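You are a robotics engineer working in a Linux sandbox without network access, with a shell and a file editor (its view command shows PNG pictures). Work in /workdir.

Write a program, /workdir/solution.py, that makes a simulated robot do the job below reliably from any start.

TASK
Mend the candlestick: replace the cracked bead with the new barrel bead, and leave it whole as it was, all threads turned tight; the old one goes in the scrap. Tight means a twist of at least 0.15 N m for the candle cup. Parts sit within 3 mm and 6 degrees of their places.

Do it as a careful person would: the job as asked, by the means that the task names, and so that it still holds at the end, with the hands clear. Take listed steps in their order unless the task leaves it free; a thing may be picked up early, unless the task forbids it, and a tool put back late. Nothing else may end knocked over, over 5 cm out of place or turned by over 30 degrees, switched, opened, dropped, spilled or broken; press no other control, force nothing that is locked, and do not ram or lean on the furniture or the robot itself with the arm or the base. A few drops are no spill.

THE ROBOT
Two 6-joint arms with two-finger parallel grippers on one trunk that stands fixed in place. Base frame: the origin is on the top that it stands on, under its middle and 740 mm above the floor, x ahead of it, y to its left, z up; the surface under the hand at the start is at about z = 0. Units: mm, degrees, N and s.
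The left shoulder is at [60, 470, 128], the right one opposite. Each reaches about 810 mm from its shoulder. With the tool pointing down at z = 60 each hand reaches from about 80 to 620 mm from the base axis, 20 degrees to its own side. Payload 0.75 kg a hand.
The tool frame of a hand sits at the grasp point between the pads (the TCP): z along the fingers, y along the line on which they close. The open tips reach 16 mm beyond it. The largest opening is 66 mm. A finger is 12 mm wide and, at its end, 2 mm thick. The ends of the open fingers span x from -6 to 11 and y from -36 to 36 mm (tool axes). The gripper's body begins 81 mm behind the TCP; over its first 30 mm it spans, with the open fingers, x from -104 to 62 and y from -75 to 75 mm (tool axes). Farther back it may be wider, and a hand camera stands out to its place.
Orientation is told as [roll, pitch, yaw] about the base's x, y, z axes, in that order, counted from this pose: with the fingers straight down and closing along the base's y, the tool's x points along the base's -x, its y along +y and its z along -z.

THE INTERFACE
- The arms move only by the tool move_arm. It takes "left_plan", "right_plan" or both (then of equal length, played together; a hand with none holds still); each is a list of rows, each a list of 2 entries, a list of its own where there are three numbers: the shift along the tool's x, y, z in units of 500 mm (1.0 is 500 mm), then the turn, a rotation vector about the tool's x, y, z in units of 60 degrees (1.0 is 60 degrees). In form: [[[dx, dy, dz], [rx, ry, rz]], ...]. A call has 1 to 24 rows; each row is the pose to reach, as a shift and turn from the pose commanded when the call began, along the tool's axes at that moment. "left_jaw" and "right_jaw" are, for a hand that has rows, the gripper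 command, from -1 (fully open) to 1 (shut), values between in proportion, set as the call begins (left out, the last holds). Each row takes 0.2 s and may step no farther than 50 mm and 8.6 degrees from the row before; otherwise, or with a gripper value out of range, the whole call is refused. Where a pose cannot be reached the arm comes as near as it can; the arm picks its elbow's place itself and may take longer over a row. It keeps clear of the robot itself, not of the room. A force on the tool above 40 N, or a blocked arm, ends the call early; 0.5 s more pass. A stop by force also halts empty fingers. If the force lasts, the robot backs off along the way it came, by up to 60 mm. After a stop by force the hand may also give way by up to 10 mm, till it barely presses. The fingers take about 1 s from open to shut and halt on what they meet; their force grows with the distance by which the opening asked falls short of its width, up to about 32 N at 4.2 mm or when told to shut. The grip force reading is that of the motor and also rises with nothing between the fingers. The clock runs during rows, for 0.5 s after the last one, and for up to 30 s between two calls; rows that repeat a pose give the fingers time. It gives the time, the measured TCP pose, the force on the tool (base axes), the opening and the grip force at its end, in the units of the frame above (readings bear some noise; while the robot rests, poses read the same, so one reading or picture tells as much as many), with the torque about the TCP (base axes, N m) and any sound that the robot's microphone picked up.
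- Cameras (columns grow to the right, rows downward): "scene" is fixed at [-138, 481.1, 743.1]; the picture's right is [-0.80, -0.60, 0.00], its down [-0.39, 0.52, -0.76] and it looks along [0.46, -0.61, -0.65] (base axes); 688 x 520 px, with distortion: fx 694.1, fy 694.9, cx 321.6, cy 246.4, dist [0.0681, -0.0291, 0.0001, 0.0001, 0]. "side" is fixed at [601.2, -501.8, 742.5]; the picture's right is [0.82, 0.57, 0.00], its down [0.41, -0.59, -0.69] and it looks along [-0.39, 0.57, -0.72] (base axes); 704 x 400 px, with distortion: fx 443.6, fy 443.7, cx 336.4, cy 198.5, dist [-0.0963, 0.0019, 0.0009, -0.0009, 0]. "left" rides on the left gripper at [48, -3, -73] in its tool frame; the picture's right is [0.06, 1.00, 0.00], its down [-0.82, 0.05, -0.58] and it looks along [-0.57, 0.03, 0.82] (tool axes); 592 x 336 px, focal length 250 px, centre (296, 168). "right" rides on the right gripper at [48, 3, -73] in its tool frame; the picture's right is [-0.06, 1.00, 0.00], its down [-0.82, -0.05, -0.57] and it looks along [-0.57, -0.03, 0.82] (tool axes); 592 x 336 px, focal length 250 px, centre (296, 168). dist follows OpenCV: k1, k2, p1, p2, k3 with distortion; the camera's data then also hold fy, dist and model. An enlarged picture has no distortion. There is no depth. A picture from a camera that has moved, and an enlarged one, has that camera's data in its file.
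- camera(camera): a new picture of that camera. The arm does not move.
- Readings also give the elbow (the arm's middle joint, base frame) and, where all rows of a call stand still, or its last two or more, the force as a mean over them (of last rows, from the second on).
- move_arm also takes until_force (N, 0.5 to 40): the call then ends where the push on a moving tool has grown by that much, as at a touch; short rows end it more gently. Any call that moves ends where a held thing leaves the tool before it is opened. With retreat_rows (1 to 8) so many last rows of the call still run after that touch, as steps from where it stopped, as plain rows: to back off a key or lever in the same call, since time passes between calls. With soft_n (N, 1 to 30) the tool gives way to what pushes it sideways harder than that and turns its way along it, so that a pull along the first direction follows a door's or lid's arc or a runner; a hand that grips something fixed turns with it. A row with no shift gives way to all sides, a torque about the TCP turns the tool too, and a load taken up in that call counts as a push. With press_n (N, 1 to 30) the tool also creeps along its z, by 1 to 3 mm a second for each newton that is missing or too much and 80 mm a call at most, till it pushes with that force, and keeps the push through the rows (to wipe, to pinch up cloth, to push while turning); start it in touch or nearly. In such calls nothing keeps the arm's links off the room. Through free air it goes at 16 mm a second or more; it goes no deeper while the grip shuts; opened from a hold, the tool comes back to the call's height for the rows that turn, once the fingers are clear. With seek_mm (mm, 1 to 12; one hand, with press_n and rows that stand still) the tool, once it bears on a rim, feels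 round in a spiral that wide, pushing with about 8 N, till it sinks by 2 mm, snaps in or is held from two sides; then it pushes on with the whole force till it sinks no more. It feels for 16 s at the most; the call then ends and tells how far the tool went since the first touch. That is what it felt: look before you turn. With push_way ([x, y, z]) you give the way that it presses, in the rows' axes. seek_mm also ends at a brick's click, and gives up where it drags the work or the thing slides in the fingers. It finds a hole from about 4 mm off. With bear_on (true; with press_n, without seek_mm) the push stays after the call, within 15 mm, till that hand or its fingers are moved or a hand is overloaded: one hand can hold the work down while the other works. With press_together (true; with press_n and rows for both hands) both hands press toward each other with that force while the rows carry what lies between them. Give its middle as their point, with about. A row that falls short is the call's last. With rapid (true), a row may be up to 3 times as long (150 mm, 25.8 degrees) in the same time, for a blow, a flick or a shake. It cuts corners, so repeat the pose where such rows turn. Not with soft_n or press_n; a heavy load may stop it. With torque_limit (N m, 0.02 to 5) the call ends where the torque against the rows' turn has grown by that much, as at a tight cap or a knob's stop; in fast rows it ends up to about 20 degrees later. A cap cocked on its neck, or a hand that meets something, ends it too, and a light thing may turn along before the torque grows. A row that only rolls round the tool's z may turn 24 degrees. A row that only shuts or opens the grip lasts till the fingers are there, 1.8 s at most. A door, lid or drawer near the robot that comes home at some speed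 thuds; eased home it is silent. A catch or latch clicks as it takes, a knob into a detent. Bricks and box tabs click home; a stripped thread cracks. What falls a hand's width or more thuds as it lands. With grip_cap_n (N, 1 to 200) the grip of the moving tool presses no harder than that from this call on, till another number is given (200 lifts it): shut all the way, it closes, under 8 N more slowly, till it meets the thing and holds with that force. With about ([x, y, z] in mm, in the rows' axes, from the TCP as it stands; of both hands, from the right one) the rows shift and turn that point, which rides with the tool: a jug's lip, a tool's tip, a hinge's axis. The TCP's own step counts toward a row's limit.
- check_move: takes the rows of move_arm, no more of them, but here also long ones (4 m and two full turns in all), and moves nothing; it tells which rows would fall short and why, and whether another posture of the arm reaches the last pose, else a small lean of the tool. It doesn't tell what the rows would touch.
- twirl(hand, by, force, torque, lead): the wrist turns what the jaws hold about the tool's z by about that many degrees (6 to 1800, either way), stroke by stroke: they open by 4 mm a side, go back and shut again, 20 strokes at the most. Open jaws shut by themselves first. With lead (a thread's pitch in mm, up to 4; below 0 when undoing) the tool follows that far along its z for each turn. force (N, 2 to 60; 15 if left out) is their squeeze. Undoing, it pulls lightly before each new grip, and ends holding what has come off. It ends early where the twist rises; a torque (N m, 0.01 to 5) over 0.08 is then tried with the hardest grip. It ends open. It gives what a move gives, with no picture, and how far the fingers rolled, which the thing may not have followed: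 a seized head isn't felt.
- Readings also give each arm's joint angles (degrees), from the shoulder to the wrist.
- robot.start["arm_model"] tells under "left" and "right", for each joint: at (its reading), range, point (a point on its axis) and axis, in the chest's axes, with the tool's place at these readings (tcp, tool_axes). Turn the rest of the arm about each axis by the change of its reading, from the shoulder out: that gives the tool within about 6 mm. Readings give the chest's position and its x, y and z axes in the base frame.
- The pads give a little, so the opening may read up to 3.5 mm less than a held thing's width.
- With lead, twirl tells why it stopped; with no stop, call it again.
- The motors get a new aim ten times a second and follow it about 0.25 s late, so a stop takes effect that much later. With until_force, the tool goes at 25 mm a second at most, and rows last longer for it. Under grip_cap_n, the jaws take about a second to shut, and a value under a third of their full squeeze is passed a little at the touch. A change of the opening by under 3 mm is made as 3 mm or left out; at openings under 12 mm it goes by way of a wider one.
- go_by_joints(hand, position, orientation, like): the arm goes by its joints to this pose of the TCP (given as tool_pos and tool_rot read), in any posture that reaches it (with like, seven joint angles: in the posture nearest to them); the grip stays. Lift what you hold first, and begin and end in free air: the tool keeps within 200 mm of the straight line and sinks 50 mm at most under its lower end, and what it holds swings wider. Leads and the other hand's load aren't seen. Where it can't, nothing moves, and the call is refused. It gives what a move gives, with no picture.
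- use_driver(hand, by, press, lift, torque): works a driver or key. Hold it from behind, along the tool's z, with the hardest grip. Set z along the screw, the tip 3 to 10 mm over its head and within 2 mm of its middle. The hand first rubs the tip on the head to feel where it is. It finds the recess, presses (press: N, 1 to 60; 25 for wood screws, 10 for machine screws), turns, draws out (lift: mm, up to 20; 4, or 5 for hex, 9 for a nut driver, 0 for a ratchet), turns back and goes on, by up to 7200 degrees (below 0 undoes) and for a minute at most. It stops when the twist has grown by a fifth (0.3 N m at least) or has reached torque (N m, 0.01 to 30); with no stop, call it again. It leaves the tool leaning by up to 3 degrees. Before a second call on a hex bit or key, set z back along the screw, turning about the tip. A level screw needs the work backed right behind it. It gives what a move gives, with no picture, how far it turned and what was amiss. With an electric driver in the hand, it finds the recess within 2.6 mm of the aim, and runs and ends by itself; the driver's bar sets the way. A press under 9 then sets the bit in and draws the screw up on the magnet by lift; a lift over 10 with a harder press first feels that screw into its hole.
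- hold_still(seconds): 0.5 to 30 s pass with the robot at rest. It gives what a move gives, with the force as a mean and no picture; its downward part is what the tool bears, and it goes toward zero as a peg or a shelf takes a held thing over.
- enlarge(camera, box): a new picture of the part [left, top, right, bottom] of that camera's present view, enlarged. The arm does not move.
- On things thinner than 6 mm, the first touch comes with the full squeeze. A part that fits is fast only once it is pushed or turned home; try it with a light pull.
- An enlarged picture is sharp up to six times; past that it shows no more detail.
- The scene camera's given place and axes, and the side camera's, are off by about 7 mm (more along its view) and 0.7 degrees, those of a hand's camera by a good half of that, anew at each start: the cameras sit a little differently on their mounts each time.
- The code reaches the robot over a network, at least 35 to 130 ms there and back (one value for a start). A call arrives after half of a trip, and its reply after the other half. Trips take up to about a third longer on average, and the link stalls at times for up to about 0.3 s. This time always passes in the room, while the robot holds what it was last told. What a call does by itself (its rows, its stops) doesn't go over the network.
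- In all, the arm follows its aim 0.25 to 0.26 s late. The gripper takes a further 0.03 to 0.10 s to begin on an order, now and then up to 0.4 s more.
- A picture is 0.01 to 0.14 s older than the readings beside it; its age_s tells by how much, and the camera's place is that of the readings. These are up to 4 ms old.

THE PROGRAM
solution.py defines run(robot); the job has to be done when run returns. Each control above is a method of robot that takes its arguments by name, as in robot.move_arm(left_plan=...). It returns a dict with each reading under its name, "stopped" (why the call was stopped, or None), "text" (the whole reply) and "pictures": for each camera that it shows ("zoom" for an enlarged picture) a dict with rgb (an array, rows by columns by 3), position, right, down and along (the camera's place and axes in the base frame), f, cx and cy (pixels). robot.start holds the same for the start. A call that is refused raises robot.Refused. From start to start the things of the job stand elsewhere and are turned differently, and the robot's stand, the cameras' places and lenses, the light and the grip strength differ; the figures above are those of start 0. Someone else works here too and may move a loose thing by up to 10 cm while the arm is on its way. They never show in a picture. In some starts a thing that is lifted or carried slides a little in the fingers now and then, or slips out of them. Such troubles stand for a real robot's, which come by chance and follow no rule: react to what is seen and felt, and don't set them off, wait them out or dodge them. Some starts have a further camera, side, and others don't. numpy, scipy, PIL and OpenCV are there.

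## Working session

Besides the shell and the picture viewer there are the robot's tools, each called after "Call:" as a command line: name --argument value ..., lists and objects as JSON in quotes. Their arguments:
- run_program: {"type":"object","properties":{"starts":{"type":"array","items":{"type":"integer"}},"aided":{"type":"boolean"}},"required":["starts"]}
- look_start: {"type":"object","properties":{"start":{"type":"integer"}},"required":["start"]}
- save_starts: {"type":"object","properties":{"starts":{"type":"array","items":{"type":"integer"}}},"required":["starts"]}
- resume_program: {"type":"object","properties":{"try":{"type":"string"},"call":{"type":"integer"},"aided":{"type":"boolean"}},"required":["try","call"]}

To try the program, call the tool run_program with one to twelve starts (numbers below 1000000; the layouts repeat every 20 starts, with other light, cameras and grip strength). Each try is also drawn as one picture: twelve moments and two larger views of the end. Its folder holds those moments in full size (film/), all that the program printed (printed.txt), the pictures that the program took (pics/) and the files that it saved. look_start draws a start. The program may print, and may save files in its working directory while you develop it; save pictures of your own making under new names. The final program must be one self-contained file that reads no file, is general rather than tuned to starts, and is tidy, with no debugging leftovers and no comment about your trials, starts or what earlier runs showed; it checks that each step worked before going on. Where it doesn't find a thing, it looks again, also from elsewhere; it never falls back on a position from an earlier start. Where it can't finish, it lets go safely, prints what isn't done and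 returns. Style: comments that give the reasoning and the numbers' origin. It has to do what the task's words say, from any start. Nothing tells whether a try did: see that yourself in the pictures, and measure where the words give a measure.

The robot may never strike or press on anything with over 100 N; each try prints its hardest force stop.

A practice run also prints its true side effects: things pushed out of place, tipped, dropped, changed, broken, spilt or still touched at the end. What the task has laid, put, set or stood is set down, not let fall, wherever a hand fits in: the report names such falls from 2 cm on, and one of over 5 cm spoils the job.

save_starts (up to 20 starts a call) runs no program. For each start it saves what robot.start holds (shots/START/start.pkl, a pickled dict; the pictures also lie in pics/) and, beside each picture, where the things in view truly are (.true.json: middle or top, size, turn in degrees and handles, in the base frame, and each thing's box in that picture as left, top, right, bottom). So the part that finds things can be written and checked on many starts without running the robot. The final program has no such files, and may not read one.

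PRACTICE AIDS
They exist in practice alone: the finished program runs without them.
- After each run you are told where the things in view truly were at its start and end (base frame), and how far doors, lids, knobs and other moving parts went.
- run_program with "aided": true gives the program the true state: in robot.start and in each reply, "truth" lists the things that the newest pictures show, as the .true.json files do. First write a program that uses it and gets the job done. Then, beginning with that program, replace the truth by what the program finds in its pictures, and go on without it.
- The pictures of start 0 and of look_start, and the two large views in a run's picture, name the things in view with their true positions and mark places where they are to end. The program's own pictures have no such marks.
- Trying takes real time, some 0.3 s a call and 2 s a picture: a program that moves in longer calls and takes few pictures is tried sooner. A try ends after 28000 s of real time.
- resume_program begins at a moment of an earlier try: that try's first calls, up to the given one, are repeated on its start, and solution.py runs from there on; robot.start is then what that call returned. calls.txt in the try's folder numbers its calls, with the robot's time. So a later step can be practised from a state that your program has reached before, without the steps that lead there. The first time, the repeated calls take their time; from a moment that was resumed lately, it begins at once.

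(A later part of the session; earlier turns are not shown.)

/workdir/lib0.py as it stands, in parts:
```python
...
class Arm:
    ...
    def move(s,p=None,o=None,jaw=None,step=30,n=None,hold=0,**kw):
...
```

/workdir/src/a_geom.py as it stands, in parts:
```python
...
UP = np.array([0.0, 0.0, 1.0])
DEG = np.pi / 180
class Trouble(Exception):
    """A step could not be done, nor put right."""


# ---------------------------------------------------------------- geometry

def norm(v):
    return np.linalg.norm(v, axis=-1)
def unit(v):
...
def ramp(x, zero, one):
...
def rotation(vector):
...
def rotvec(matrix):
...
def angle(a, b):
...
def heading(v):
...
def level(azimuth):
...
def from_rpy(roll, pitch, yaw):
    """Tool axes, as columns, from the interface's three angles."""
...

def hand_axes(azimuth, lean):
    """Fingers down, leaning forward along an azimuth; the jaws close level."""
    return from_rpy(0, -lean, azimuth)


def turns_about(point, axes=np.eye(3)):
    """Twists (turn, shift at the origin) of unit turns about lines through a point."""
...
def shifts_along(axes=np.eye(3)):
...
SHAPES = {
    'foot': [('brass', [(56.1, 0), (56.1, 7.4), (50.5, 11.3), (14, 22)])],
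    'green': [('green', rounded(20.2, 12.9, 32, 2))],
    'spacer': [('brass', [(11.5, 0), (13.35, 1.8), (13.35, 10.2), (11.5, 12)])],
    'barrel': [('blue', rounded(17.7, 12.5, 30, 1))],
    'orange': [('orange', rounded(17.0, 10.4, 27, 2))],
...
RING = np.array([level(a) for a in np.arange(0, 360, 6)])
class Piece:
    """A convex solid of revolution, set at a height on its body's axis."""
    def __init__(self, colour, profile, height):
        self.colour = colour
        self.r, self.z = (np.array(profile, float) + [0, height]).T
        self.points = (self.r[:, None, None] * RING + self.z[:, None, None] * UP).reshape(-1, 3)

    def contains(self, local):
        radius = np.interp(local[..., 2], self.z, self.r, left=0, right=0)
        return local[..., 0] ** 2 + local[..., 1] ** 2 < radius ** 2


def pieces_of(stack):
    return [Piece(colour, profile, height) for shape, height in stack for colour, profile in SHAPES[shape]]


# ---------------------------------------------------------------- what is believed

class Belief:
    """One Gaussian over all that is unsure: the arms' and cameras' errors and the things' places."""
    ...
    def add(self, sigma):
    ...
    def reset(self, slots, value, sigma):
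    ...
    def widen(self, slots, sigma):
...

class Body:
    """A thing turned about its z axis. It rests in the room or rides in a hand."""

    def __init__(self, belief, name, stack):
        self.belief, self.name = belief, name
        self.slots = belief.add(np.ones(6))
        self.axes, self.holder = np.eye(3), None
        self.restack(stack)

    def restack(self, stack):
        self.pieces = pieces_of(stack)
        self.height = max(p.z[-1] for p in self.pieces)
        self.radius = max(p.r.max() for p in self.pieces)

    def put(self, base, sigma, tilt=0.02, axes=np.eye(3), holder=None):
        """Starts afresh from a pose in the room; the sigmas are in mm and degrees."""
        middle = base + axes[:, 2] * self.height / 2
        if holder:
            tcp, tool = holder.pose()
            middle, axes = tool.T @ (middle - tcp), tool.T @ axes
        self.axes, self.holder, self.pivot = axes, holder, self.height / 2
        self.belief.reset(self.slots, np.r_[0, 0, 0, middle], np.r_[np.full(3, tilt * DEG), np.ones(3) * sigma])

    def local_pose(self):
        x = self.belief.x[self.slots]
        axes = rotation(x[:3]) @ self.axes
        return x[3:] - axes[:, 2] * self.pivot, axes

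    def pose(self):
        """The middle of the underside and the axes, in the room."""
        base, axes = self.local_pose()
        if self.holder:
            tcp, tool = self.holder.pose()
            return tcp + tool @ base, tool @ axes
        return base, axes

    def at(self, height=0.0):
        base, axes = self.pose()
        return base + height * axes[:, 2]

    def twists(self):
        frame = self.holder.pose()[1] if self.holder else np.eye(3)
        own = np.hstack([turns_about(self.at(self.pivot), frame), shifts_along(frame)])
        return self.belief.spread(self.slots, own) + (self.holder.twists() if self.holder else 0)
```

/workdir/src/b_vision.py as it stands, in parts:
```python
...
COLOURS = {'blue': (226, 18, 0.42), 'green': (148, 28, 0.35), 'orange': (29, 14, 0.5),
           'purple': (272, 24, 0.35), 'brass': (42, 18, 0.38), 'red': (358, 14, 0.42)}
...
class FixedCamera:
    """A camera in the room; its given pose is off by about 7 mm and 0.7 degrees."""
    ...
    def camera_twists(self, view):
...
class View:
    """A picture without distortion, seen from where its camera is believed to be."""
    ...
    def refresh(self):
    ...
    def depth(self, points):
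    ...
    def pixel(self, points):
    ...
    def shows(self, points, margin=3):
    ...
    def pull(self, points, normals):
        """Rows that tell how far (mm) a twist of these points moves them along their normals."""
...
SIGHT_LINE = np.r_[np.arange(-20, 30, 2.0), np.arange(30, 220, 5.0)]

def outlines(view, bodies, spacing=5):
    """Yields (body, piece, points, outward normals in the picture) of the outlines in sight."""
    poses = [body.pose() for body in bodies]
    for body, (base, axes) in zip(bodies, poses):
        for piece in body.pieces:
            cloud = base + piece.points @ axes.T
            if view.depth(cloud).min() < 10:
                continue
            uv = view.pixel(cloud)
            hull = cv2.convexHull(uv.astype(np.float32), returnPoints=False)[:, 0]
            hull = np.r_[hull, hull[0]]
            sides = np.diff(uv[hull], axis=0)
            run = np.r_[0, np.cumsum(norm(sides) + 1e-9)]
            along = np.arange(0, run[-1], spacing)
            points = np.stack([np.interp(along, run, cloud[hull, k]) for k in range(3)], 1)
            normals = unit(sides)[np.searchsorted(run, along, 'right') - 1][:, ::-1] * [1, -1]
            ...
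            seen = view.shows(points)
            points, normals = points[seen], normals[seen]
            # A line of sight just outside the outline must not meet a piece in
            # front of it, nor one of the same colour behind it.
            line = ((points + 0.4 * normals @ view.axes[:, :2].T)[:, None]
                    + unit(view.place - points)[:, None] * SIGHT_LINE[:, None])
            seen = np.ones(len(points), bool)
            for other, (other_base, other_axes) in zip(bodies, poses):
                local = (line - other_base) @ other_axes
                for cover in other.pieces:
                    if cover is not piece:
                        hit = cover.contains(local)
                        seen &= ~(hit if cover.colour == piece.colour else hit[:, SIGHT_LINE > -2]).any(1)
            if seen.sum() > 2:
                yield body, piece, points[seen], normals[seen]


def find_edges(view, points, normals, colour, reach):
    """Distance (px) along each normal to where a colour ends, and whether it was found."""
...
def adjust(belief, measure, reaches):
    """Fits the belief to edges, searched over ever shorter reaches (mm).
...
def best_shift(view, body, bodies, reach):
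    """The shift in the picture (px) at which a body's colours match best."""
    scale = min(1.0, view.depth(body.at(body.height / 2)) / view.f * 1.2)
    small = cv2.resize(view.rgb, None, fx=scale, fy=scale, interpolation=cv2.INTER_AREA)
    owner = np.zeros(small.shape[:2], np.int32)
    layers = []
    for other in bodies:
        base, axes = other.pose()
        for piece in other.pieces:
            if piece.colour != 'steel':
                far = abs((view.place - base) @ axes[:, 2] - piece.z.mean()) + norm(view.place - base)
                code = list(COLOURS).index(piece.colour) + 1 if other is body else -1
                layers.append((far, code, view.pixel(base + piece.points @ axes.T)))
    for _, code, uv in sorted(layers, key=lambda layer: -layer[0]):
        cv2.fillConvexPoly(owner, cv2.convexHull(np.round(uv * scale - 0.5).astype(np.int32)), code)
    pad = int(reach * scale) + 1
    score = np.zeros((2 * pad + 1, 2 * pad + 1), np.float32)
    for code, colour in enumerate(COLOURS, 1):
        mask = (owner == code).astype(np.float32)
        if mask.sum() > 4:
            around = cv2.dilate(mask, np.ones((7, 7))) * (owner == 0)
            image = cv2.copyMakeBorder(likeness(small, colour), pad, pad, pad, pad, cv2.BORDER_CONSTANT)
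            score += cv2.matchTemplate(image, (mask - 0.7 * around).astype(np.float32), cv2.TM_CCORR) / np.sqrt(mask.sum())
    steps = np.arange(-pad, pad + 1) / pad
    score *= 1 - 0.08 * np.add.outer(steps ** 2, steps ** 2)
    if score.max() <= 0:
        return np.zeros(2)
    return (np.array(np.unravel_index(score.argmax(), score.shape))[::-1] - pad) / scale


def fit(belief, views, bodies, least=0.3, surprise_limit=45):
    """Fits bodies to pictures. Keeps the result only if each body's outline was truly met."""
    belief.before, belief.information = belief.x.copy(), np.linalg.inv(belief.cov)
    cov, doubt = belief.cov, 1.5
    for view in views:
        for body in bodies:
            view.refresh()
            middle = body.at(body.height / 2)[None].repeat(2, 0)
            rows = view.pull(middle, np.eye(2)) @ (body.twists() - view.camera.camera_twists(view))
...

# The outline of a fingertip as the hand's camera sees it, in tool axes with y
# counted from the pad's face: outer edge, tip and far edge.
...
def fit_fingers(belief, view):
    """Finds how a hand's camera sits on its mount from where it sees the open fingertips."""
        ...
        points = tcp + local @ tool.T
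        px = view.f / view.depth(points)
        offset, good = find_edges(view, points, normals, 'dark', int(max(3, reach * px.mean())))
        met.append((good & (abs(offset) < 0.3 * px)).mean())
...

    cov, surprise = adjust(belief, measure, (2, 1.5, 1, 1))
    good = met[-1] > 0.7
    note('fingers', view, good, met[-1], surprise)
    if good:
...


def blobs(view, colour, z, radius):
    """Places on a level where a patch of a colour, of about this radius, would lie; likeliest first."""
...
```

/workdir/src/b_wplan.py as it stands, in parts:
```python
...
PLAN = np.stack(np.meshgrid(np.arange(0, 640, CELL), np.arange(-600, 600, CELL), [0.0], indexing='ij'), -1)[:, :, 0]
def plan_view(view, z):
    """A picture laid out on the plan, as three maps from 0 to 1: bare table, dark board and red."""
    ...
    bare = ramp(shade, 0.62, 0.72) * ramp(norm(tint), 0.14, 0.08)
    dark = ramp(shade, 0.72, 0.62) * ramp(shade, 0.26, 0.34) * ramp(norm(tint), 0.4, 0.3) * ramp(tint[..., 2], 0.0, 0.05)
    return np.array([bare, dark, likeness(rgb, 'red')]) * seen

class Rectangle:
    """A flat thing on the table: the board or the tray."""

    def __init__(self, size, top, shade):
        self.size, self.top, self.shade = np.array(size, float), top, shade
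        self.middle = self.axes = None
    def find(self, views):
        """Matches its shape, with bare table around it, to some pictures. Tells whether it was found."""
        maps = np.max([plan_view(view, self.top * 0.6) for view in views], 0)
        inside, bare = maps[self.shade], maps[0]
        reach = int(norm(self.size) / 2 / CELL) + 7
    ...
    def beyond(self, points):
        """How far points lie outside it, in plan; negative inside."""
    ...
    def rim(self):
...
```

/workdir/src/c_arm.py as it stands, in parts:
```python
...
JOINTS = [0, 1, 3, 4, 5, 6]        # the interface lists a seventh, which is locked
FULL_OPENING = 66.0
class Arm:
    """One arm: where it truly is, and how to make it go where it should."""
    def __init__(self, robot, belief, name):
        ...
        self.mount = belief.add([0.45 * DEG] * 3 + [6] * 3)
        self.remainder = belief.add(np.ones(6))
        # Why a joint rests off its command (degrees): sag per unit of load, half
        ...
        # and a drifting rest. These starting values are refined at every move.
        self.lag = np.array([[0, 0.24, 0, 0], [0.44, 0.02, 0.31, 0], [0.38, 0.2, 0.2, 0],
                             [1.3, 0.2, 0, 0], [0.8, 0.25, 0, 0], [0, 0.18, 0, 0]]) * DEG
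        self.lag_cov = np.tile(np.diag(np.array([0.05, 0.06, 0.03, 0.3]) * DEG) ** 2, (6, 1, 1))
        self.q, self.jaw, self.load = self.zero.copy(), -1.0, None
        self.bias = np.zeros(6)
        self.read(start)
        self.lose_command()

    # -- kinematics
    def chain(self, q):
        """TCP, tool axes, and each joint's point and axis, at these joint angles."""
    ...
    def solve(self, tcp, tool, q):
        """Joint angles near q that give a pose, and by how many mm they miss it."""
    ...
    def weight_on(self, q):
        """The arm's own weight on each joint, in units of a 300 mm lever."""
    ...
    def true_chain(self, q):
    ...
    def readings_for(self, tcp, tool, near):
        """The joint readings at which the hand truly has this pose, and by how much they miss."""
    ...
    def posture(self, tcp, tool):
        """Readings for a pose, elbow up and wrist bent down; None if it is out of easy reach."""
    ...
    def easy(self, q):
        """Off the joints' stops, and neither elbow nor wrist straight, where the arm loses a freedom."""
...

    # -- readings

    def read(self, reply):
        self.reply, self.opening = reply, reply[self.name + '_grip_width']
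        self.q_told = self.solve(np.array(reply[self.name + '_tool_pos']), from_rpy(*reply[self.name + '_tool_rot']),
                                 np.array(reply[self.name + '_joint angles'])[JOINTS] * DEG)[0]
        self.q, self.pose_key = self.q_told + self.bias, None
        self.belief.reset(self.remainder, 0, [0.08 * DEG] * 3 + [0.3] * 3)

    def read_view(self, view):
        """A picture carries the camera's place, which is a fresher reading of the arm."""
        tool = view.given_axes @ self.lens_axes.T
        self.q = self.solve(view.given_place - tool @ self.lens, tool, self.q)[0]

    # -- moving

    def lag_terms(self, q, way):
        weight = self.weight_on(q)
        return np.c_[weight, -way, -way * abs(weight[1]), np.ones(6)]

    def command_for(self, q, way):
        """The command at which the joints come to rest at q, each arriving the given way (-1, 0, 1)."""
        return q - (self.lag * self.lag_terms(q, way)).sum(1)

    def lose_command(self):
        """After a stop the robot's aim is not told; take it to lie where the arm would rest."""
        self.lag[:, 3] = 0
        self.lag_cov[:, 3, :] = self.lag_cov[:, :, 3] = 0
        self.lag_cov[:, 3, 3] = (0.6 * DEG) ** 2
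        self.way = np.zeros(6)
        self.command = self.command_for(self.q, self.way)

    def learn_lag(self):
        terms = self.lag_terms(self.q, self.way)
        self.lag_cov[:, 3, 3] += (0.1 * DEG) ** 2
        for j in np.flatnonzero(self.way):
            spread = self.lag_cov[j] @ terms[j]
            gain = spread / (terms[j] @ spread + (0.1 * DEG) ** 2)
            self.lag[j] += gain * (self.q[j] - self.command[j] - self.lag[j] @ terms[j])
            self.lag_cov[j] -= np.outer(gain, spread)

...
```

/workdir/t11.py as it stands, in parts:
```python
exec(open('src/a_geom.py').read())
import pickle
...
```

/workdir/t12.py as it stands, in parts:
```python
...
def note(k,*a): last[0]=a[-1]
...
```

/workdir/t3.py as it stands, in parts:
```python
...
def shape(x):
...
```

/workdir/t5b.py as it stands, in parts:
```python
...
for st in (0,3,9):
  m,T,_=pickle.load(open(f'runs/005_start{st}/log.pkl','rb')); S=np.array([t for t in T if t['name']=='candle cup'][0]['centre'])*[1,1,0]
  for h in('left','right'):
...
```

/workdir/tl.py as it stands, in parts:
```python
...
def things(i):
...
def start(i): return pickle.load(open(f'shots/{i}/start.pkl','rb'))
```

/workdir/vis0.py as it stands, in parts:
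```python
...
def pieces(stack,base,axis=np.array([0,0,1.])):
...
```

View /workdir/v/m.png

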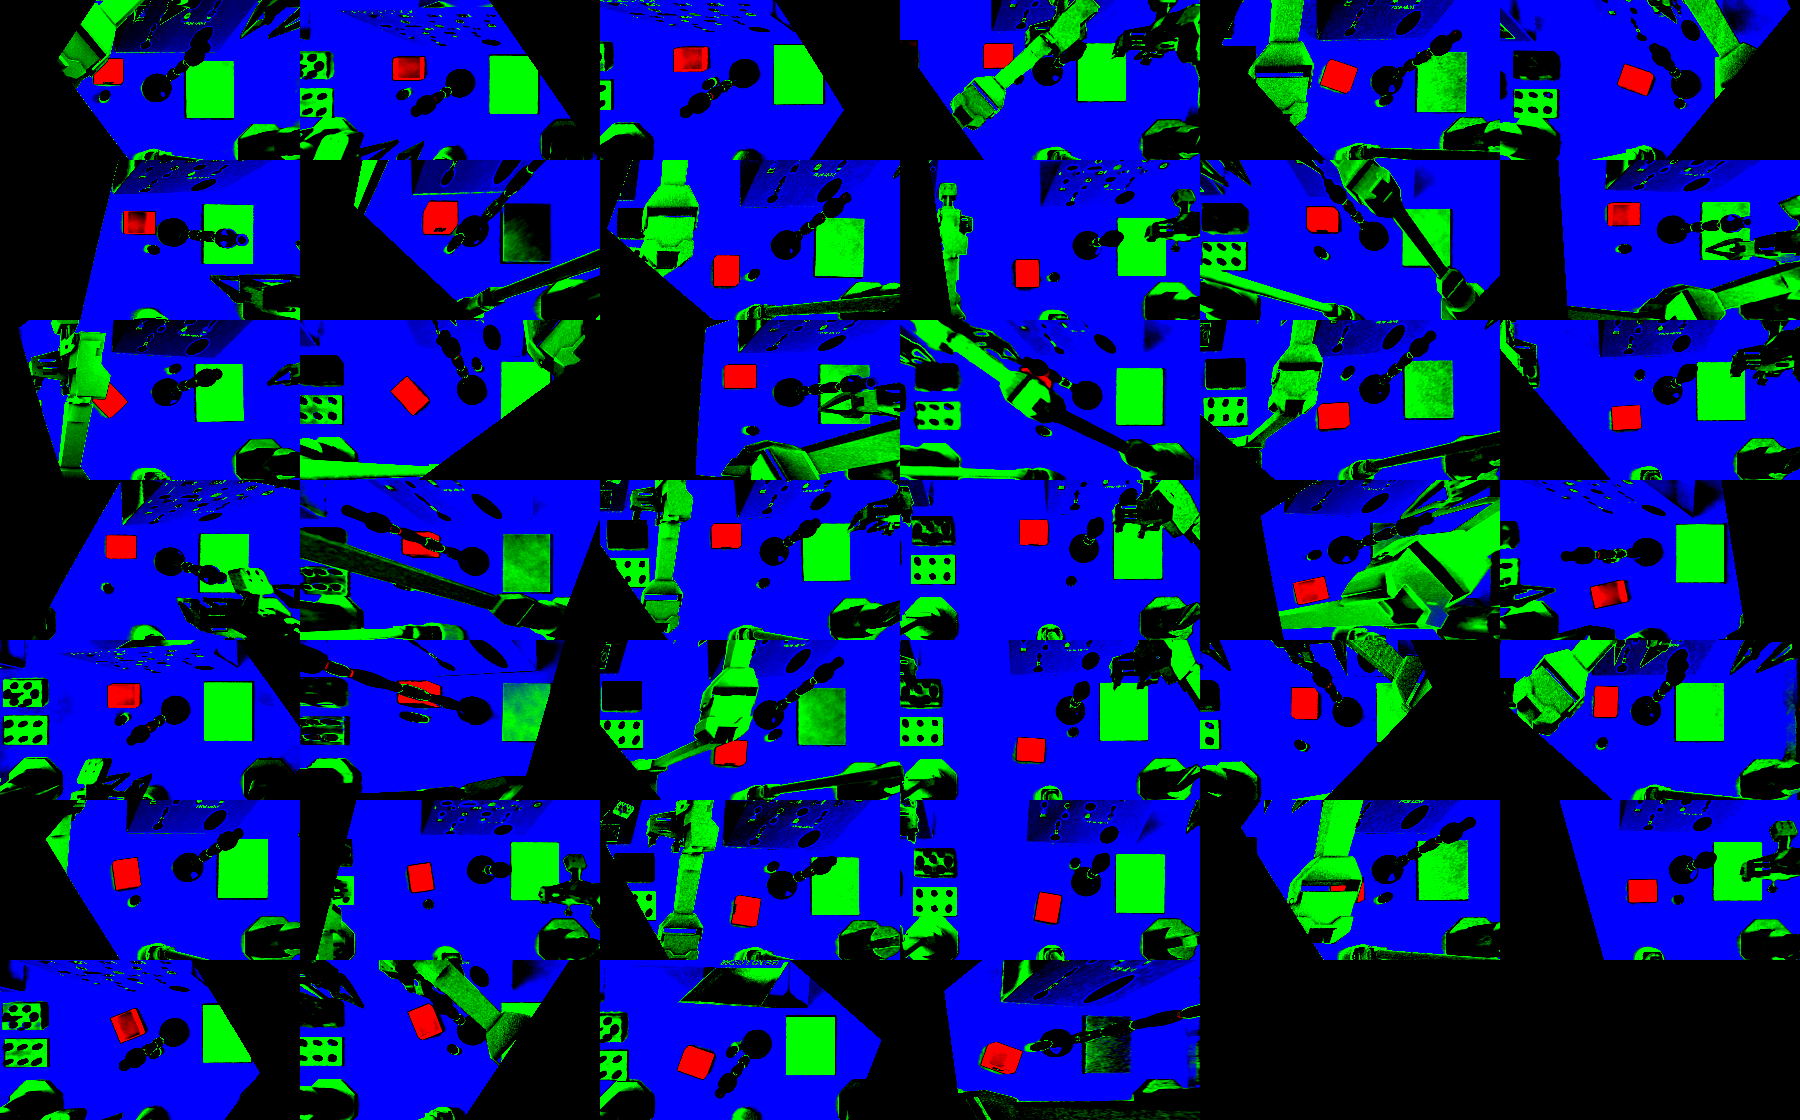

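```bash
cd /workdir && cp -r src src_old && python3 - <<'EOF'
import re
def sub(path,old,new,count=1):
    s=open(path).read(); assert old in s,(path,old); open(path,'w').write(s.replace(old,new,count))
g='src/a_geom.py'
sub(g,'''    """A step could not be done, nor put right."""
''','''    """A step could not be done, nor put right."""


class Setback(Exception):
    """A step went wrong in a way that a fresh look and another try may put right."""
''')
sub(g,'''        self.points = (self.r[:, None, None] * RING + self.z[:, None, None] * UP).reshape(-1, 3)
''','''        self.points = (self.r[:, None, None] * RING + self.z[:, None, None] * UP).reshape(-1, 3)
        # A sparser cloud, some 8 mm apart, for keeping clear of it.
        heights = np.linspace(self.z[0], self.z[-1], int((self.z[-1] - self.z[0]) / 7) + 2)
        self.skin = np.vstack([r * RING[::int(np.clip(75 / r, 2, 15))] + z * UP
                               for r, z in zip(np.interp(heights, self.z, self.r), heights)])
''')
s=open(g).read()
s=s[:s.index('def pieces_of')]+s[s.index('# ---------------------------------------------------------------- what is believed'):s.index('class Body')]+'''class Body:
    """A thing turned about its z axis. It rests in the room, or rides in a hand or on another body."""

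    def __init__(self, belief, name, shapes):
        self.belief, self.name = belief, name
        self.slots = belief.add(np.ones(6))
        self.pieces = [Piece(colour, profile, height) for shape, height in shapes for colour, profile in SHAPES[shape]]
        self.skin = np.vstack([piece.skin for piece in self.pieces])
        self.height = max(piece.z[-1] for piece in self.pieces)
        self.radius = max(piece.r.max() for piece in self.pieces)
        self.axes, self.holder, self.known = np.eye(3), None, False

    def put(self, base, sigma, tilt, axes=np.eye(3), holder=None):
        """Starts afresh from a pose in the room; the sigmas are in mm and degrees."""
        self.set_pose(base, axes, holder)
        self.belief.reset(self.slots, self.belief.x[self.slots], np.r_[np.full(3, tilt * DEG), np.ones(3) * sigma])

    def set_pose(self, base, axes, holder):
        middle = base + axes[:, 2] * self.height / 2
        if holder:
            origin, frame = holder.pose()
            middle, axes = frame.T @ (middle - origin), frame.T @ axes
        self.axes, self.holder, self.known = axes, holder, True
        self.belief.x[self.slots] = np.r_[0, 0, 0, middle]

    def hand_over(self, holder):
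        """Changes what it rides with, keeping all that is known of its pose."""
        before = self.twists()
        self.set_pose(*self.pose(), holder)
        after = self.twists()
        own = after[:, self.slots].copy()
        after[:, self.slots] = 0
        change = np.eye(len(self.belief.x))
        change[self.slots] = np.linalg.solve(own, before - after)
        self.belief.cov = change @ self.belief.cov @ change.T

    def stand_at(self, z):
        """It has settled upright on a level."""
        self.axes = np.eye(3)
        self.belief.reset(self.slots[[0, 1, 2, 5]], [0, 0, 0, z + self.height / 2], [0.02 * DEG] * 3 + [0.05])

    def unsettle(self, sigma, tilt=0.0):
        self.belief.widen(self.slots, np.r_[np.full(3, tilt * DEG), np.ones(3) * sigma])

    def pose(self):
        """The middle of the underside and the axes, in the room."""
        x = self.belief.x[self.slots]
        axes = rotation(x[:3]) @ self.axes
        base = x[3:] - axes[:, 2] * self.height / 2
        if self.holder:
            origin, frame = self.holder.pose()
            return origin + frame @ base, frame @ axes
        return base, axes

    def at(self, height=0.0):
        base, axes = self.pose()
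        return base + height * axes[:, 2]

    def axis(self):
        return self.pose()[1][:, 2]

    def cloud(self):
        base, axes = self.pose()
        return base + self.skin @ axes.T

    def twists(self):
        frame = self.holder.pose()[1] if self.holder else np.eye(3)
        own = np.hstack([turns_about(self.at(self.height / 2), frame), shifts_along(frame)])
        return self.belief.spread(self.slots, own) + (self.holder.twists() if self.holder else 0)


# ---------------------------------------------------------------- the hand's shape

# Least and greatest corners, in tool axes, of the fingers' rail, the bracket,
# the wrist and the camera: the interface's spans, split up by the hand's pictures.
HAND_BOXES = np.array([[(-30, -75, -111), (34, 75, -81)], [(-104, -38, -140), (34, 38, -81)],
                       [(-36, -42, -240), (36, 42, -111)], [(30, -22, -111), (66, 22, -62)]], float)
FINGER_TIP = 16.0


def hand_distance(points, opening, boxes=HAND_BOXES):
    """How far points (tool axes) are from the hand. Each finger is a wedge."""
    back, out = FINGER_TIP - points[..., 2], abs(points[..., 1]) - opening / 2
    distance = np.max([-back, back - 97, -out, 0.92 * (out - np.clip(2 + 0.42 * back, 2, 25)),
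                       0.93 * (abs(points[..., 0] - 2.5) - np.clip(8.5 + 0.36 * back, 8.5, 28))], 0)
    for low, high in boxes:
        distance = np.minimum(distance, norm(np.maximum(np.maximum(low - points, points - high), 0)))
    return distance


def hand_corners(opening):
    boxes = [(box[i, 0], box[j, 1], box[k, 2]) for box in HAND_BOXES for i, j, k in np.ndindex(2, 2, 2)]
    fingers = [(2.5 + i * half, j * (opening / 2 + thick), z)
               for half, thick, z in ((8.5, 2, FINGER_TIP), (28, 25, -38)) for i in (-1, 1) for j in (-1, 1)]
    return np.array(boxes + fingers)
'''
open(g,'w').write(s)

v='src/b_vision.py'
sub(v,'def outlines(view, bodies, spacing=5):','def outlines(view, bodies, arms, spacing=5):')
sub(v,'''            if view.depth(cloud).min() < 10:
                continue''','''            if view.depth(cloud).min() < 10 or not view.shows(cloud[::7]).any():
                continue''')
sub(v,'''                local = (line - other_base) @ other_axes
                for cover''','''                if norm(other_base - base) > 330:
                    continue
                local = (line - other_base) @ other_axes
                for cover''')
sub(v,'''            if seen.sum() > 2:
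''','''            for arm in arms:
                tcp, tool = arm.pose()
                if norm(tcp - base) < 330:
                    solid = hand_distance((line[:, SIGHT_LINE > 0] - tcp) @ tool, arm.opening + 1,
                                          HAND_BOXES[:0 if arm is view.camera else 3])
                    seen &= solid.min(1) > 0
            if seen.sum() > 2:
''')
sub(v,"code = list(COLOURS).index(piece.colour) + 1 if other is body else -1","code = list(COLOURS).index(piece.colour) + 1 if body in (other, other.holder) else -1")
s=open(v).read()
s=s[:s.index('def fit(belief')]+'''def fit(belief, views, wanted, bodies, arms, least=0.35, surprise_limit=60):
    """Fits the belief to pictures, and keeps the result only if the wanted bodies' outlines were truly met.

    Returns the least share of an outline that was met, or 0.
    """
    belief.before, belief.information = belief.x.copy(), np.linalg.inv(belief.cov)
    cov, doubt = belief.cov, 1.5
    for view in views:
        for body in wanted:
            middle = body.at(body.height / 2)[None].repeat(2, 0)
            if not view.refresh().shows(middle, -60).all():
                continue
            rows = view.pull(middle, np.eye(2)) @ (body.twists() - view.camera.camera_twists(view))
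            spread = rows @ cov @ rows.T
            sigma, px = np.sqrt(np.linalg.eigvalsh(spread)[1]), view.f / max(view.depth(middle[0]), 30)
            doubt = max(doubt, min(2 * sigma, 8))
            if sigma > 2:
                shift = best_shift(view, body, bodies, min(3.5 * sigma + 2, 60) * px) / px
                gain = cov @ rows.T @ np.linalg.inv(spread + np.eye(2))
                belief.x, cov = belief.x + gain @ shift, cov - gain @ rows @ cov
    met = {}

    def measure(reach):
        found = [(np.zeros((0, len(belief.x))), np.zeros(0), np.zeros(0))]
        met.update({body: np.zeros(2) for body in wanted})
        twists = {body: body.twists() for body in bodies}
        for view in views:
            camera = view.refresh().camera.camera_twists(view)
            for body, piece, points, normals in outlines(view, bodies, arms):
                owners = [owner for owner in (body, body.holder) if owner in met]
                # The rod's edge is any edge, so it counts only once the fit is close.
                if not owners or (piece.colour == 'steel' and reach > 1.6):
                    continue
                px = view.f / view.depth(points)
                offset, good = find_edges(view, points, normals, piece.colour, int(max(3, reach * px.mean())))
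                # Edges of one piece err together, so a long outline counts as about ten.
                noise = np.maximum(0.15, 0.4 / px) * np.sqrt(max(1, good.sum() / 10))
                rows = view.pull(points, normals) @ (twists[body] - camera)
                found.append((rows[good], (offset / px)[good], noise[good]))
                for owner in owners * (piece.colour != 'steel'):
                    met[owner] += (good & (abs(offset) < np.maximum(0.6 * px, 1.0))).sum(), len(points)
        return [np.concatenate(column) for column in zip(*found)]

    cov, surprise = adjust(belief, measure, np.r_[np.geomspace(doubt + 1.5, 1.5, 3 + int(doubt / 2)), 1.2, 1.2])
    share = min(hits / max(count, 20) for hits, count in met.values())
    good = share > least and surprise < surprise_limit
    note('fit', views, wanted, bodies, arms, good, met, surprise)
    if good:
        belief.cov = (cov + cov.T) / 2
    else:
        belief.x = belief.before
    return share if good else 0


'''+s[s.index('# The outline of a fingertip'):]
s=s.replace('good = met[-1] > 0.7','good = met[-1] > 0.55')
open(v,'w').write(s)

p='src/b_wplan.py'
sub(p,"dark = ramp(shade, 0.72, 0.62) * ramp(shade, 0.26, 0.34) * ramp(norm(tint), 0.4, 0.3) * ramp(tint[..., 2], 0.0, 0.05)",
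      "dark = ramp(shade, 0.85, 0.75) * ramp(shade, 0.22, 0.3) * ramp(norm(tint), 0.45, 0.35)")
sub(p,"        inside, bare = maps[self.shade], maps[0]","        inside, bare = maps[self.shade] * (1 - maps[0]), maps[0]")

a='src/c_arm.py'
s=open(a).read()
s=s[:s.index('    # -- readings')]+'''    # -- readings

    def read(self, reply):
        self.reply, self.opening = reply, reply[self.name + '_grip_width']
        told = self.solve(np.array(reply[self.name + '_tool_pos']), from_rpy(*reply[self.name + '_tool_rot']),
                          np.array(reply[self.name + '_joint angles'])[JOINTS] * DEG)[0]
        if abs(told + self.bias - self.q).max() > 0.5 * DEG:
            self.belief.reset(self.remainder, 0, [0.08 * DEG] * 3 + [0.3] * 3)
            self.belief.widen(self.offsets, 0.01 * DEG)
        self.q = told + self.bias

    def read_view(self, view):
        """A picture carries the camera's place, which is a fresher reading of the arm."""
        tool = view.given_axes @ self.lens_axes.T
        q = self.solve(view.given_place - tool @ self.lens, tool, self.q)[0]
        note('reread', self, q)
        self.q, self.bias = q, self.bias + 0.25 * (q - self.q)

    def twist(self):
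        """Torque (N m) about the vertical; above zero when turning clockwise is resisted."""
        return self.reply[self.name + '_ft_torque'][2]

    # -- moving

    def lag_terms(self, q, way):
        weight = self.weight_on(q)
        return np.c_[weight, -way, -way * abs(weight[1]), np.ones(6)]

    def command_for(self, q, way):
        """The command at which the joints come to rest at q, each arriving the given way (-1, 0, 1)."""
        return q - (self.lag * self.lag_terms(q, way)).sum(1)

    def learn_lag(self):
        terms = self.lag_terms(self.q, self.way)
        self.lag_cov[:, 3, 3] += (0.04 * DEG) ** 2
        for j in np.flatnonzero(self.way):
            spread = self.lag_cov[j] @ terms[j]
            gain = spread / (terms[j] @ spread + (0.1 * DEG) ** 2)
            self.lag[j] += gain * (self.q[j] - self.command[j] - self.lag[j] @ terms[j])
            self.lag_cov[j] -= np.outer(gain, spread)

    def take_reply(self, reply):
        self.read(reply)
        self.other.read(reply)
        note('move', self, reply)

    def anchor(self):
        """Rows count from the commanded pose, which isn't told at the start or after a stop: sets it outright."""
        self.way = np.zeros(6)
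        self.command = self.command_for(self.q, self.way)
        tcp, tool = self.chain(self.command)[:2]
        try:
            self.take_reply(self.robot.go_by_joints(hand=self.name, position=tcp.tolist(), orientation=to_rpy(tool),
                                                    like=np.insert(self.command / DEG, 2, 0).tolist()))
        except self.robot.Refused:
            self.lag_cov[:, 3, 3] += (0.5 * DEG) ** 2

    def send(self, commands, **options):
        """Plays commanded joint angles as rows. Tells whether all of them ran."""
        for first in range(0, len(commands), 24):
            tcp, tool = self.chain(self.command)[:2]
            rows = []
            for q in commands[first:first + 24]:
                at, axes = self.chain(q)[:2]
                rows.append([(tool.T @ (at - tcp) / 500).tolist(), (rotvec(tool.T @ axes) / (60 * DEG)).tolist()])
            reply = self.robot.move_arm(**{self.name + '_plan': rows, self.name + '_jaw': self.jaw}, **options)
            self.command = q
            self.take_reply(reply)
            if reply['stopped'] or 'short by' in reply['text']:
                self.anchor()
                if 'torque_limit' in options and 'torque' in (reply['stopped'] or ''):
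                    return False
                raise Setback('the %s arm was stopped: %s' % (self.name, reply['stopped'] or 'out of reach'))
        return True

    def follow(self, path, free=True):
        """Goes through joint readings, one a row, leading each joint by its friction band."""
        commands, last = [], self.q
        for q in path:
            moves = abs(q - last) > 0.06 * DEG
            self.way = np.where(moves, np.sign(q - last), self.way)
            last = np.where(moves, q, last)
            commands.append(self.command_for(q, self.way))
        self.send(self.paced(commands + commands[-1:]))
        if free:
            self.learn_lag()

    def paced(self, commands):
        """Splits steps that would pass a row's limits of 50 mm and 8.6 degrees."""
        out, last = [], self.command
        for q in commands:
            (a, a_axes), (b, b_axes) = self.chain(last)[:2], self.chain(q)[:2]
            count = int(max(norm(b - a) / 44, norm(rotvec(a_axes.T @ b_axes)) / (7.5 * DEG))) + 1
            out += [last + (q - last) * k / count for k in range(1, count + 1)]
            last = q
        return out

    def swing(self, q):
        """Goes to a posture by the joints, easing in and out."""
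        count = int(max(norm(self.chain(q)[0] - self.chain(self.q)[0]) / 30, abs(q - self.q).max() / (5.5 * DEG))) + 2
        t = np.arange(1, count + 1) / count
        self.follow([self.q + (q - self.q) * k for k in 0.3 * t + 0.7 * t * t * (3 - 2 * t)])

    def glide(self, tcp, tool, step=10, free=True):
        """Goes along a straight line, slowing at the end so as not to overshoot."""
        at, axes = self.pose()
        remainder = at - self.true_chain(self.q)[0]
        turn = rotvec(tool @ axes.T)
        length, left = max(norm(tcp - at), 120 * norm(turn)), [0.0, 1.0]
        while left[-1] < length:
            left.append(left[-1] + min(step, left[-1] + 1))
        path = [self.q]
        for t in 1 - np.array(left[-2::-1]) / left[-1]:
            q, miss = self.readings_for(at + t * (tcp - at) - remainder, rotation(t * turn) @ axes, path[-1])
            if miss > 0.5:
                raise Setback('the %s arm cannot reach that far' % self.name)
            path.append(q)
        self.follow(path[1:], free)

    def shift(self, by, **options):
        tcp, tool = self.pose()
        self.glide(tcp + by, tool, **options)

    def settle(self, tcp, tool, within, tries=3):
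        """Goes to a pose and corrects it until it is met within so many mm, sideways; height may be twice as far off."""
        for _ in range(tries):
            self.glide(tcp, tool)
            if norm((self.pose()[0] - tcp) * [1, 1, 0.5]) < within:
                break

    def relax(self, q=None):
        """Sets each command in the middle of its friction band, so that the arm neither creeps nor pushes."""
        self.way = np.zeros(6)
        self.send(self.paced([self.command_for(self.q if q is None else q, self.way)]))

    def roll_to(self, angle, step=23.0, **options):
        """Turns the last joint alone to an angle in degrees; such rows may step 24 degrees."""
        goal = np.r_[self.command[:5], angle * DEG]
        count = int(abs(goal[5] - self.command[5]) / (step * DEG)) + 1
        return self.send([self.command + (goal - self.command) * min(k / count, 1) for k in range(1, count + 2)], **options)

    def open_to(self, opening):
        """Sets the opening for the next move."""
        self.jaw = float(np.clip(1 - 2 * opening / FULL_OPENING, -1, 1))

    def set_jaws(self, opening):
        """Opens or shuts the jaws where the hand stands."""
        self.open_to(opening)
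        self.send([self.command])
'''
s=s.replace('''        self.q, self.jaw, self.load = self.zero.copy(), -1.0, None
        self.bias = np.zeros(6)
        self.read(start)
        self.lose_command()
''','''        self.q, self.bias, self.way = self.zero.copy(), np.zeros(6), np.zeros(6)
        self.jaw, self.other, self.pose_key = -1.0, None, None
        self.read(start)
        self.command = self.command_for(self.q, self.way)
''').replace("self.remainder = belief.add(np.ones(6))","self.remainder = belief.add([0.08 * DEG] * 3 + [0.3] * 3)")
s=s.replace("[[0, 0.24, 0, 0], [0.44, 0.02, 0.31, 0], [0.38, 0.2, 0.2, 0],\n                             [1.3, 0.2, 0, 0], [0.8, 0.25, 0, 0], [0, 0.18, 0, 0]]","[[0, 0.28, 0, 0], [0.44, 0.02, 0.31, 0], [0.38, 0.16, 0.17, 0],\n                             [1.3, 0.15, 0, 0], [0.8, 0.17, 0, 0], [0, 0.2, 0, 0]]")
open(a,'w').write(s)
sub(g,'def hand_axes(','''def to_rpy(tool):
    m = tool @ np.diag([-1.0, 1.0, -1.0])
    return [np.arctan2(m[2, 1], m[2, 2]) / DEG, -np.arcsin(m[2, 0]) / DEG, np.arctan2(m[1, 0], m[0, 0]) / DEG]


def turn_between(a, b):
    """The least rotation that takes direction a to b."""
    return rotation(unit(np.cross(a, b)) * angle(a, b) * DEG)


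def hand_axes(''')
EOF
cat > src/d_bench.py <<'EOF'


# ---------------------------------------------------------------- the bench

ROD_TOP = 176.0
PAD_MIDDLE = 2.5                   # tool x midway across the fingertips, which span -6 to 11 mm
BOARD_TOP, TRAY_FLOOR = 6.0, 4.0


class Part(Body):
    """A part that goes on the rod, and how a hand holds it."""

    def __init__(self, belief, name, shape, seat, grip_height, grip_depth, leans):
        super().__init__(belief, name, [(shape, 0)])
        self.seat, self.grip_height, self.leans = seat, grip_height, leans
        self.grip_point = np.array([PAD_MIDDLE, 0, grip_depth])
        self.colour = self.pieces[0].colour


class Bench:
    """Both arms, the cameras and what stands on the table: looking at it and moving among it."""

    def __init__(self, robot):
        self.robot, self.belief = robot, Belief()
        self.left, self.right = self.arms = [Arm(robot, self.belief, name) for name in ('left', 'right')]
        self.left.other, self.right.other = self.right, self.left
        self.fixed = [FixedCamera(self.belief, name) for name in ('scene', 'side') if name in robot.start['pictures']]
        self.frames = {camera: View(robot.start['pictures'][camera.name], camera) for camera in self.fixed + self.arms}
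        # What lies under the cracked bead stays on the rod and counts as the stick.
        self.stick = Body(self.belief, 'candlestick', [('foot', 0), ('rod', 0), ('green', 30), ('spacer', 62)])
        # Seats are heights on the stick. Each grip keeps the fingertips a millimetre
        # or more above whatever the part rests on. The barrel sits so low that the
        # hand must lean, or the rod's tip would meet its body.
        self.cup = Part(self.belief, 'candle cup', 'cup', 168, 35, 0, [0])
        self.upper_parts = [Part(self.belief, 'drip pan', 'pan', 163, 9.5, 10.5, [15, 25, 33]),
                            Part(self.belief, 'purple bead', 'purple', 143, 10, 9, [15, 25, 33]),
                            Part(self.belief, 'orange bead', 'orange', 116, 13.5, 6, [15, 25, 33]),
                            Part(self.belief, 'spacer', 'spacer', 104, 6.5, 12, [15, 25, 33])]
        self.old_bead, self.new_bead = (Part(self.belief, name, 'barrel', 74, 15, 7.5, [23, 30, 37])
                                        for name in ('cracked bead', 'new bead'))
        self.cup.grip_point[0] = 0     # on the wrist's axis, so that rolling turns it in place
        self.parts = [self.cup, *self.upper_parts, self.old_bead, self.new_bead]
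        self.board, self.tray = Rectangle((240, 200), BOARD_TOP, 1), Rectangle((110, 90), 22, 2)
        self.bare = np.zeros(PLAN.shape[:2])

    def bodies(self):
        return [body for body in [self.stick] + self.parts if body.known]

    def riders(self, holder):
        return [part for part in self.parts if part.known and part.holder is holder]

    def ground(self, point):
        """The height of what a thing at this place rests on."""
        for rectangle, z in ((self.tray, TRAY_FLOOR), (self.board, BOARD_TOP)):
            if rectangle.middle is not None and rectangle.beyond(point) < 0:
                return z
        return 0.0

    # -- looking

    def picture(self, camera, points=None, margin=10):
        """A picture, enlarged to some points and a margin in mm if they are given."""
        if points is None:
            picture = self.robot.camera(camera=camera.name)['pictures'][camera.name]
        else:
            frame = self.frames[camera].refresh()
            uv, pad = frame.pixel(points), 4 + margin * frame.f / max(frame.depth(points).mean(), 50)
            low = np.clip(uv.min(0) - pad, 0, frame.size - 40)
            high = np.clip(uv.max(0) + pad, low + 40, frame.size)
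            picture = self.robot.enlarge(camera=camera.name, box=[int(v) for v in (*low, *high)])['pictures']['zoom']
        view = View(picture, camera)
        if camera in self.arms:
            camera.read_view(view)
        return view.refresh()

    def close_ups(self, wanted, cameras, margin=10):
        points = np.vstack([body.cloud() for owner in wanted for body in [owner] + self.riders(owner)])
        return [self.picture(camera, points, margin) for camera in cameras]

    def fit(self, views, wanted, **limits):
        return fit(self.belief, views, wanted, self.bodies(), self.arms, **limits)

    def look(self, wanted, cameras, margin=10):
        """Measures bodies where they are expected, then allowing for a shift. Tells whether they were there."""
        views = self.close_ups(wanted, cameras, margin)
        if self.fit(views, wanted):
            return True
        for body in wanted:
            if body.holder in self.arms:
                body.unsettle([4, 0.3, 4], 6)
            elif body.holder is None:
                body.unsettle([6, 6, 0])
        return bool(self.fit(views, wanted, least=0.45))

    def viewpoint(self, arm, target, turn, lean, distance):
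        """A posture from which a hand's camera sees a point, as near to the wished one as reach allows."""
        bearing = heading(target - arm.shoulder)
        for more_lean, more_distance, share in ((0, 0, 1), (10, 0, 1), (10, 30, 0.7), (20, 40, 0.6), (-10, 0, 1),
                                                (25, 80, 0.4), (10, 120, 0.3), (30, 140, 0), (-20, -40, 0.5)):
            tool = hand_axes(bearing + turn * share, min(lean + more_lean, 42))
            q = arm.posture(target - tool @ (arm.lens_axes[:, 2] * (distance + more_distance) + arm.lens), tool)
            if q is not None and self.clearance(arm, q, self.obstacles(arm), FULL_OPENING) > 25:
                return q
        return None

    # -- keeping clear

    def obstacles(self, arm, without=()):
        """Points on all that an arm must keep clear of, the other arm and the trunk's foot included."""
        clouds = [body.cloud() for body in self.bodies()
                  if body not in without and body.holder not in without and arm not in (body.holder, getattr(body.holder, 'holder', None))]
        tcp, tool, pivots, _ = arm.other.true_chain(arm.other.q)
        clouds.append(tcp + hand_corners(FULL_OPENING) @ tool.T)
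        clouds.append((np.linspace(pivots[2], tcp, 14)[:, None] + 35 * RING[::10]).reshape(-1, 3))
        clouds += [55 * RING[::5] + z * UP for z in (30, 70)]
        if self.tray.middle is not None:
            clouds.append(self.tray.rim())
        return np.vstack(clouds)

    def front(self):
        """The x up to which the table is known to be free: just past the job's own things."""
        clouds = [rectangle.rim() for rectangle in (self.board, self.tray) if rectangle.middle is not None]
        clouds += [body.cloud() for body in self.bodies() if body.holder is None]
        return np.vstack(clouds)[:, 0].max() + 15 if self.board.middle is not None else np.inf

    def clearance(self, arm, q, obstacles, opening, floor=True):
        """The least gap (mm) between an arm in a posture, with what it holds, and all else."""
        tcp, tool, pivots, _ = arm.true_chain(q)
        corners = tcp + hand_corners(opening) @ tool.T
        near = obstacles[norm(obstacles - tcp) < 330]
        forearm = np.linspace(pivots[2], pivots[4], 9)
        # The leaflet stands somewhere past the front, and leans away by 20 degrees or more.
        gaps = [hand_distance((near - tcp) @ tool, opening), norm(obstacles[::3, None] - forearm).ravel() - 40,
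                self.free_to + 0.35 * corners[:, 2] - corners[:, 0], corners[:None if floor else -8, 2] - BOARD_TOP]
        at, axes = arm.pose()
        for body in self.bodies():
            if body.holder is arm:
                base, frame = body.pose()
                base, frame = tcp + tool @ axes.T @ (base - at), tool @ axes.T @ frame
                local = (near - base) @ frame
                gaps.append(np.max([norm(local[:, :2]) - body.radius, -local[:, 2], local[:, 2] - body.height], 0))
                gaps.append((base + body.skin @ frame.T)[:, 2] - BOARD_TOP)
        return np.concatenate(gaps).min()

    def travel(self, arm, goal):
        """Takes an arm to a posture by the simplest route that keeps 20 mm clear of things, or nearly."""
        if abs(goal - arm.q).max() < 1.5 * DEG:
            return
        obstacles, opening = self.obstacles(arm), max(arm.opening, (1 - arm.jaw) * FULL_OPENING / 2)
        ends = [(arm.true_chain(q)[0], self.clearance(arm, q, obstacles, opening)) for q in (arm.q, goal)]

        def raised(q, rise):
            tcp, tool = arm.true_chain(q)[:2]
            q, miss = arm.readings_for(tcp + rise * unit(UP - tool[:, 2]), tool, q)
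            return q if miss < 0.5 and arm.easy(q) else None

        def spare(route):
            gaps = []
            for a, b in zip([arm.q] + route, route):
                count = int(max(norm(arm.chain(a)[0] - arm.chain(b)[0]) / 15, abs(a - b).max() / (4 * DEG))) + 2
                for q in np.linspace(a, b, count)[1:]:
                    # Close to either end, the gap that the end itself has will do.
                    tcp = arm.true_chain(q)[0]
                    need = min(20, *(gap - 2 + 0.2 * norm(tcp - end) for end, gap in ends))
                    gaps.append(self.clearance(arm, q, obstacles, opening) - need)
            return min(gaps)

        def routes():
            yield []
            for rise in (40, 90, 160, 240):
                a, b = raised(arm.q, rise), raised(goal, rise)
                yield from ([b], [a], [a, b])
            for rise in (0, 40, 90):
                yield [raised(arm.q, rise), arm.rest, raised(goal, rise)]

        best = -12, None
        for route in routes():
            if all(q is not None for q in route):
                best = max(best, (spare(route + [goal]), route), key=lambda option: option[0])
                if best[0] >= 0:
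                    break
        if best[1] is None:
            raise Setback('no clear way for the %s arm' % arm.name)
        note('route', arm.name, len(best[1]), round(best[0], 1), [round(gap, 1) for _, gap in ends])
        for q in best[1] + [goal]:
            arm.swing(q)

    def rest(self, arm):
        self.travel(arm, arm.rest)

    def make_room(self, arm, point):
        """Sends the other arm away if it is near where this one is to work."""
        if norm((arm.other.pose()[0] - point)[:2]) < 330:
            self.rest(arm.other)

    def watch_rod(self):
        """Sets the left hand where its camera sees the rod from the side."""
        q = self.viewpoint(self.left, self.stick.at(135), 0, 36, 310)
        if q is not None and abs(q - self.left.q).max() > 4 * DEG:
            self.travel(self.left, q)
            self.left.relax()

    # -- finding things

    def overviews(self):
        """Yields pictures from all cameras; each time the hands look from somewhere else."""
        for x, y, turn in ((None,) * 3, (200, 130, 25), (150, 400, -35), (330, 250, 50)):
            for arm in self.arms:
                if not any(body.holder is arm for body in self.bodies()):
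                    q = arm.rest if x is None else arm.posture(np.array([x, y * arm.side, 300.0]), hand_axes(-turn * arm.side, 0))
                    if q is not None:
                        self.travel(arm, q)
            yield [self.picture(camera) for camera in self.fixed + self.arms]

    def find_stick(self, views):
        """Looks for the green bead, and tries whether the whole stick stands there."""
        for view in views:
            for place in blobs(view, 'green', 46, 20)[:4]:
                if 100 < place[0] < 560 and abs(place[1]) < 420:
                    self.stick.put(place * [1, 1, 0], [20, 20, 0.01], 0.02)
                    if self.fit(self.close_ups([self.stick], [view.camera], 35), [self.stick], least=0.45):
                        return True
        return False

    def find_part(self, part, views):
        """Looks for a part by its colour, and tries each place that no other thing explains."""
        others = [body.cloud() for body in self.bodies() if body is not part]
        for view in views:
            for place in blobs(view, part.colour, part.height / 2, part.radius)[:6]:
                ray = unit(place - view.place)
                if (place[0] > self.free_to + 20 or min(norm(place - arm.shoulder) for arm in self.arms) > 700
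                        or any(norm(np.cross(cloud - place, ray)).min() < 8 for cloud in others)):
                    continue
                part.put(place * [1, 1, 0] + self.ground(place) * UP, [10, 10, 0.05], 0.02)
                if self.fit(self.close_ups([part], [view.camera], 25), [part], least=0.55):
                    return True
        part.known = False
        return False

    def find(self, thing):
        for views in self.overviews():
            if thing in (self.board, self.tray):
                found = thing.find(views)
            else:
                found = self.find_stick(views) if thing is self.stick else self.find_part(thing, views[::-1])
            if found:
                return
        raise Trouble('the %s was not found' % thing.name)

    def calibrate(self, arm, viewpoints):
        """Learns an arm's errors by viewing the stick from several sides, and its camera's from the fingertips."""
        fingers = False
        for turn, lean, distance in viewpoints:
            q = self.viewpoint(arm, self.stick.at(110), turn, lean, distance)
            if q is None:
                continue
            self.travel(arm, q)
            if not fingers:
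                tcp, tool = arm.pose()
                fingers = fit_fingers(self.belief, self.picture(arm, tcp + np.array([[5, 40, 5], [5, -40, 5]]) @ tool.T, 18))
            doubt = np.sqrt(self.belief.cov[arm.offsets[4], arm.offsets[4]]) / DEG
            if not self.look([self.stick], [arm], 12 + 12 * doubt):
                self.find(self.stick)
        self.rest(arm)

    def survey(self):
        """Finds the stick, learns the arms' errors on it, and then finds the board, the tray and the new bead."""
        self.free_to = np.inf
        for arm in self.arms:
            arm.rest = arm.posture(np.array([190, 300 * arm.side, 280.0]), hand_axes(-30 * arm.side, 5))
            arm.anchor()
        self.stick.put(np.zeros(3), 1, 1)
        for part in self.parts[:-1]:
            part.put(part.seat * UP, 0.2, 0.2, holder=self.stick)
        if not self.find_stick([self.frames[camera] for camera in self.fixed]):
            self.find(self.stick)
        self.rest(self.left)
        self.calibrate(self.right, ((0, 0, 300), (-60, 5, 270), (-30, 35, 220), (30, 35, 220), (60, 5, 270)))
        self.calibrate(self.left, ((0, 10, 320), (50, 10, 280), (-40, 30, 260)))
        views = next(self.overviews())
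        self.fit([view for view in views if view.camera in self.fixed], [self.stick])
        self.bare = np.max([plan_view(view, 0)[0] for view in views], 0)
        for rectangle in (self.board, self.tray):
            if not rectangle.find(views):
                self.find(rectangle)
        self.free_to = self.front()
        if not self.find_part(self.new_bead, views[::-1]):
            self.find(self.new_bead)
        self.free_to = self.front()
EOF
sed -i 's/def __init__(self, size, top, shade):/def __init__(self, name, size, top, shade):/; s/self.size, self.top, self.shade = np.array/self.name, self.size, self.top, self.shade = name, np.array/' src/b_wplan.py
sed -i "s/self.board, self.tray = Rectangle((240, 200), BOARD_TOP, 1), Rectangle((110, 90), 22, 2)/self.board, self.tray = Rectangle('board', (240, 200), BOARD_TOP, 1), Rectangle('scrap tray', (110, 90), 22, 2)/" src/d_bench.py
```

```text
(no output)
```

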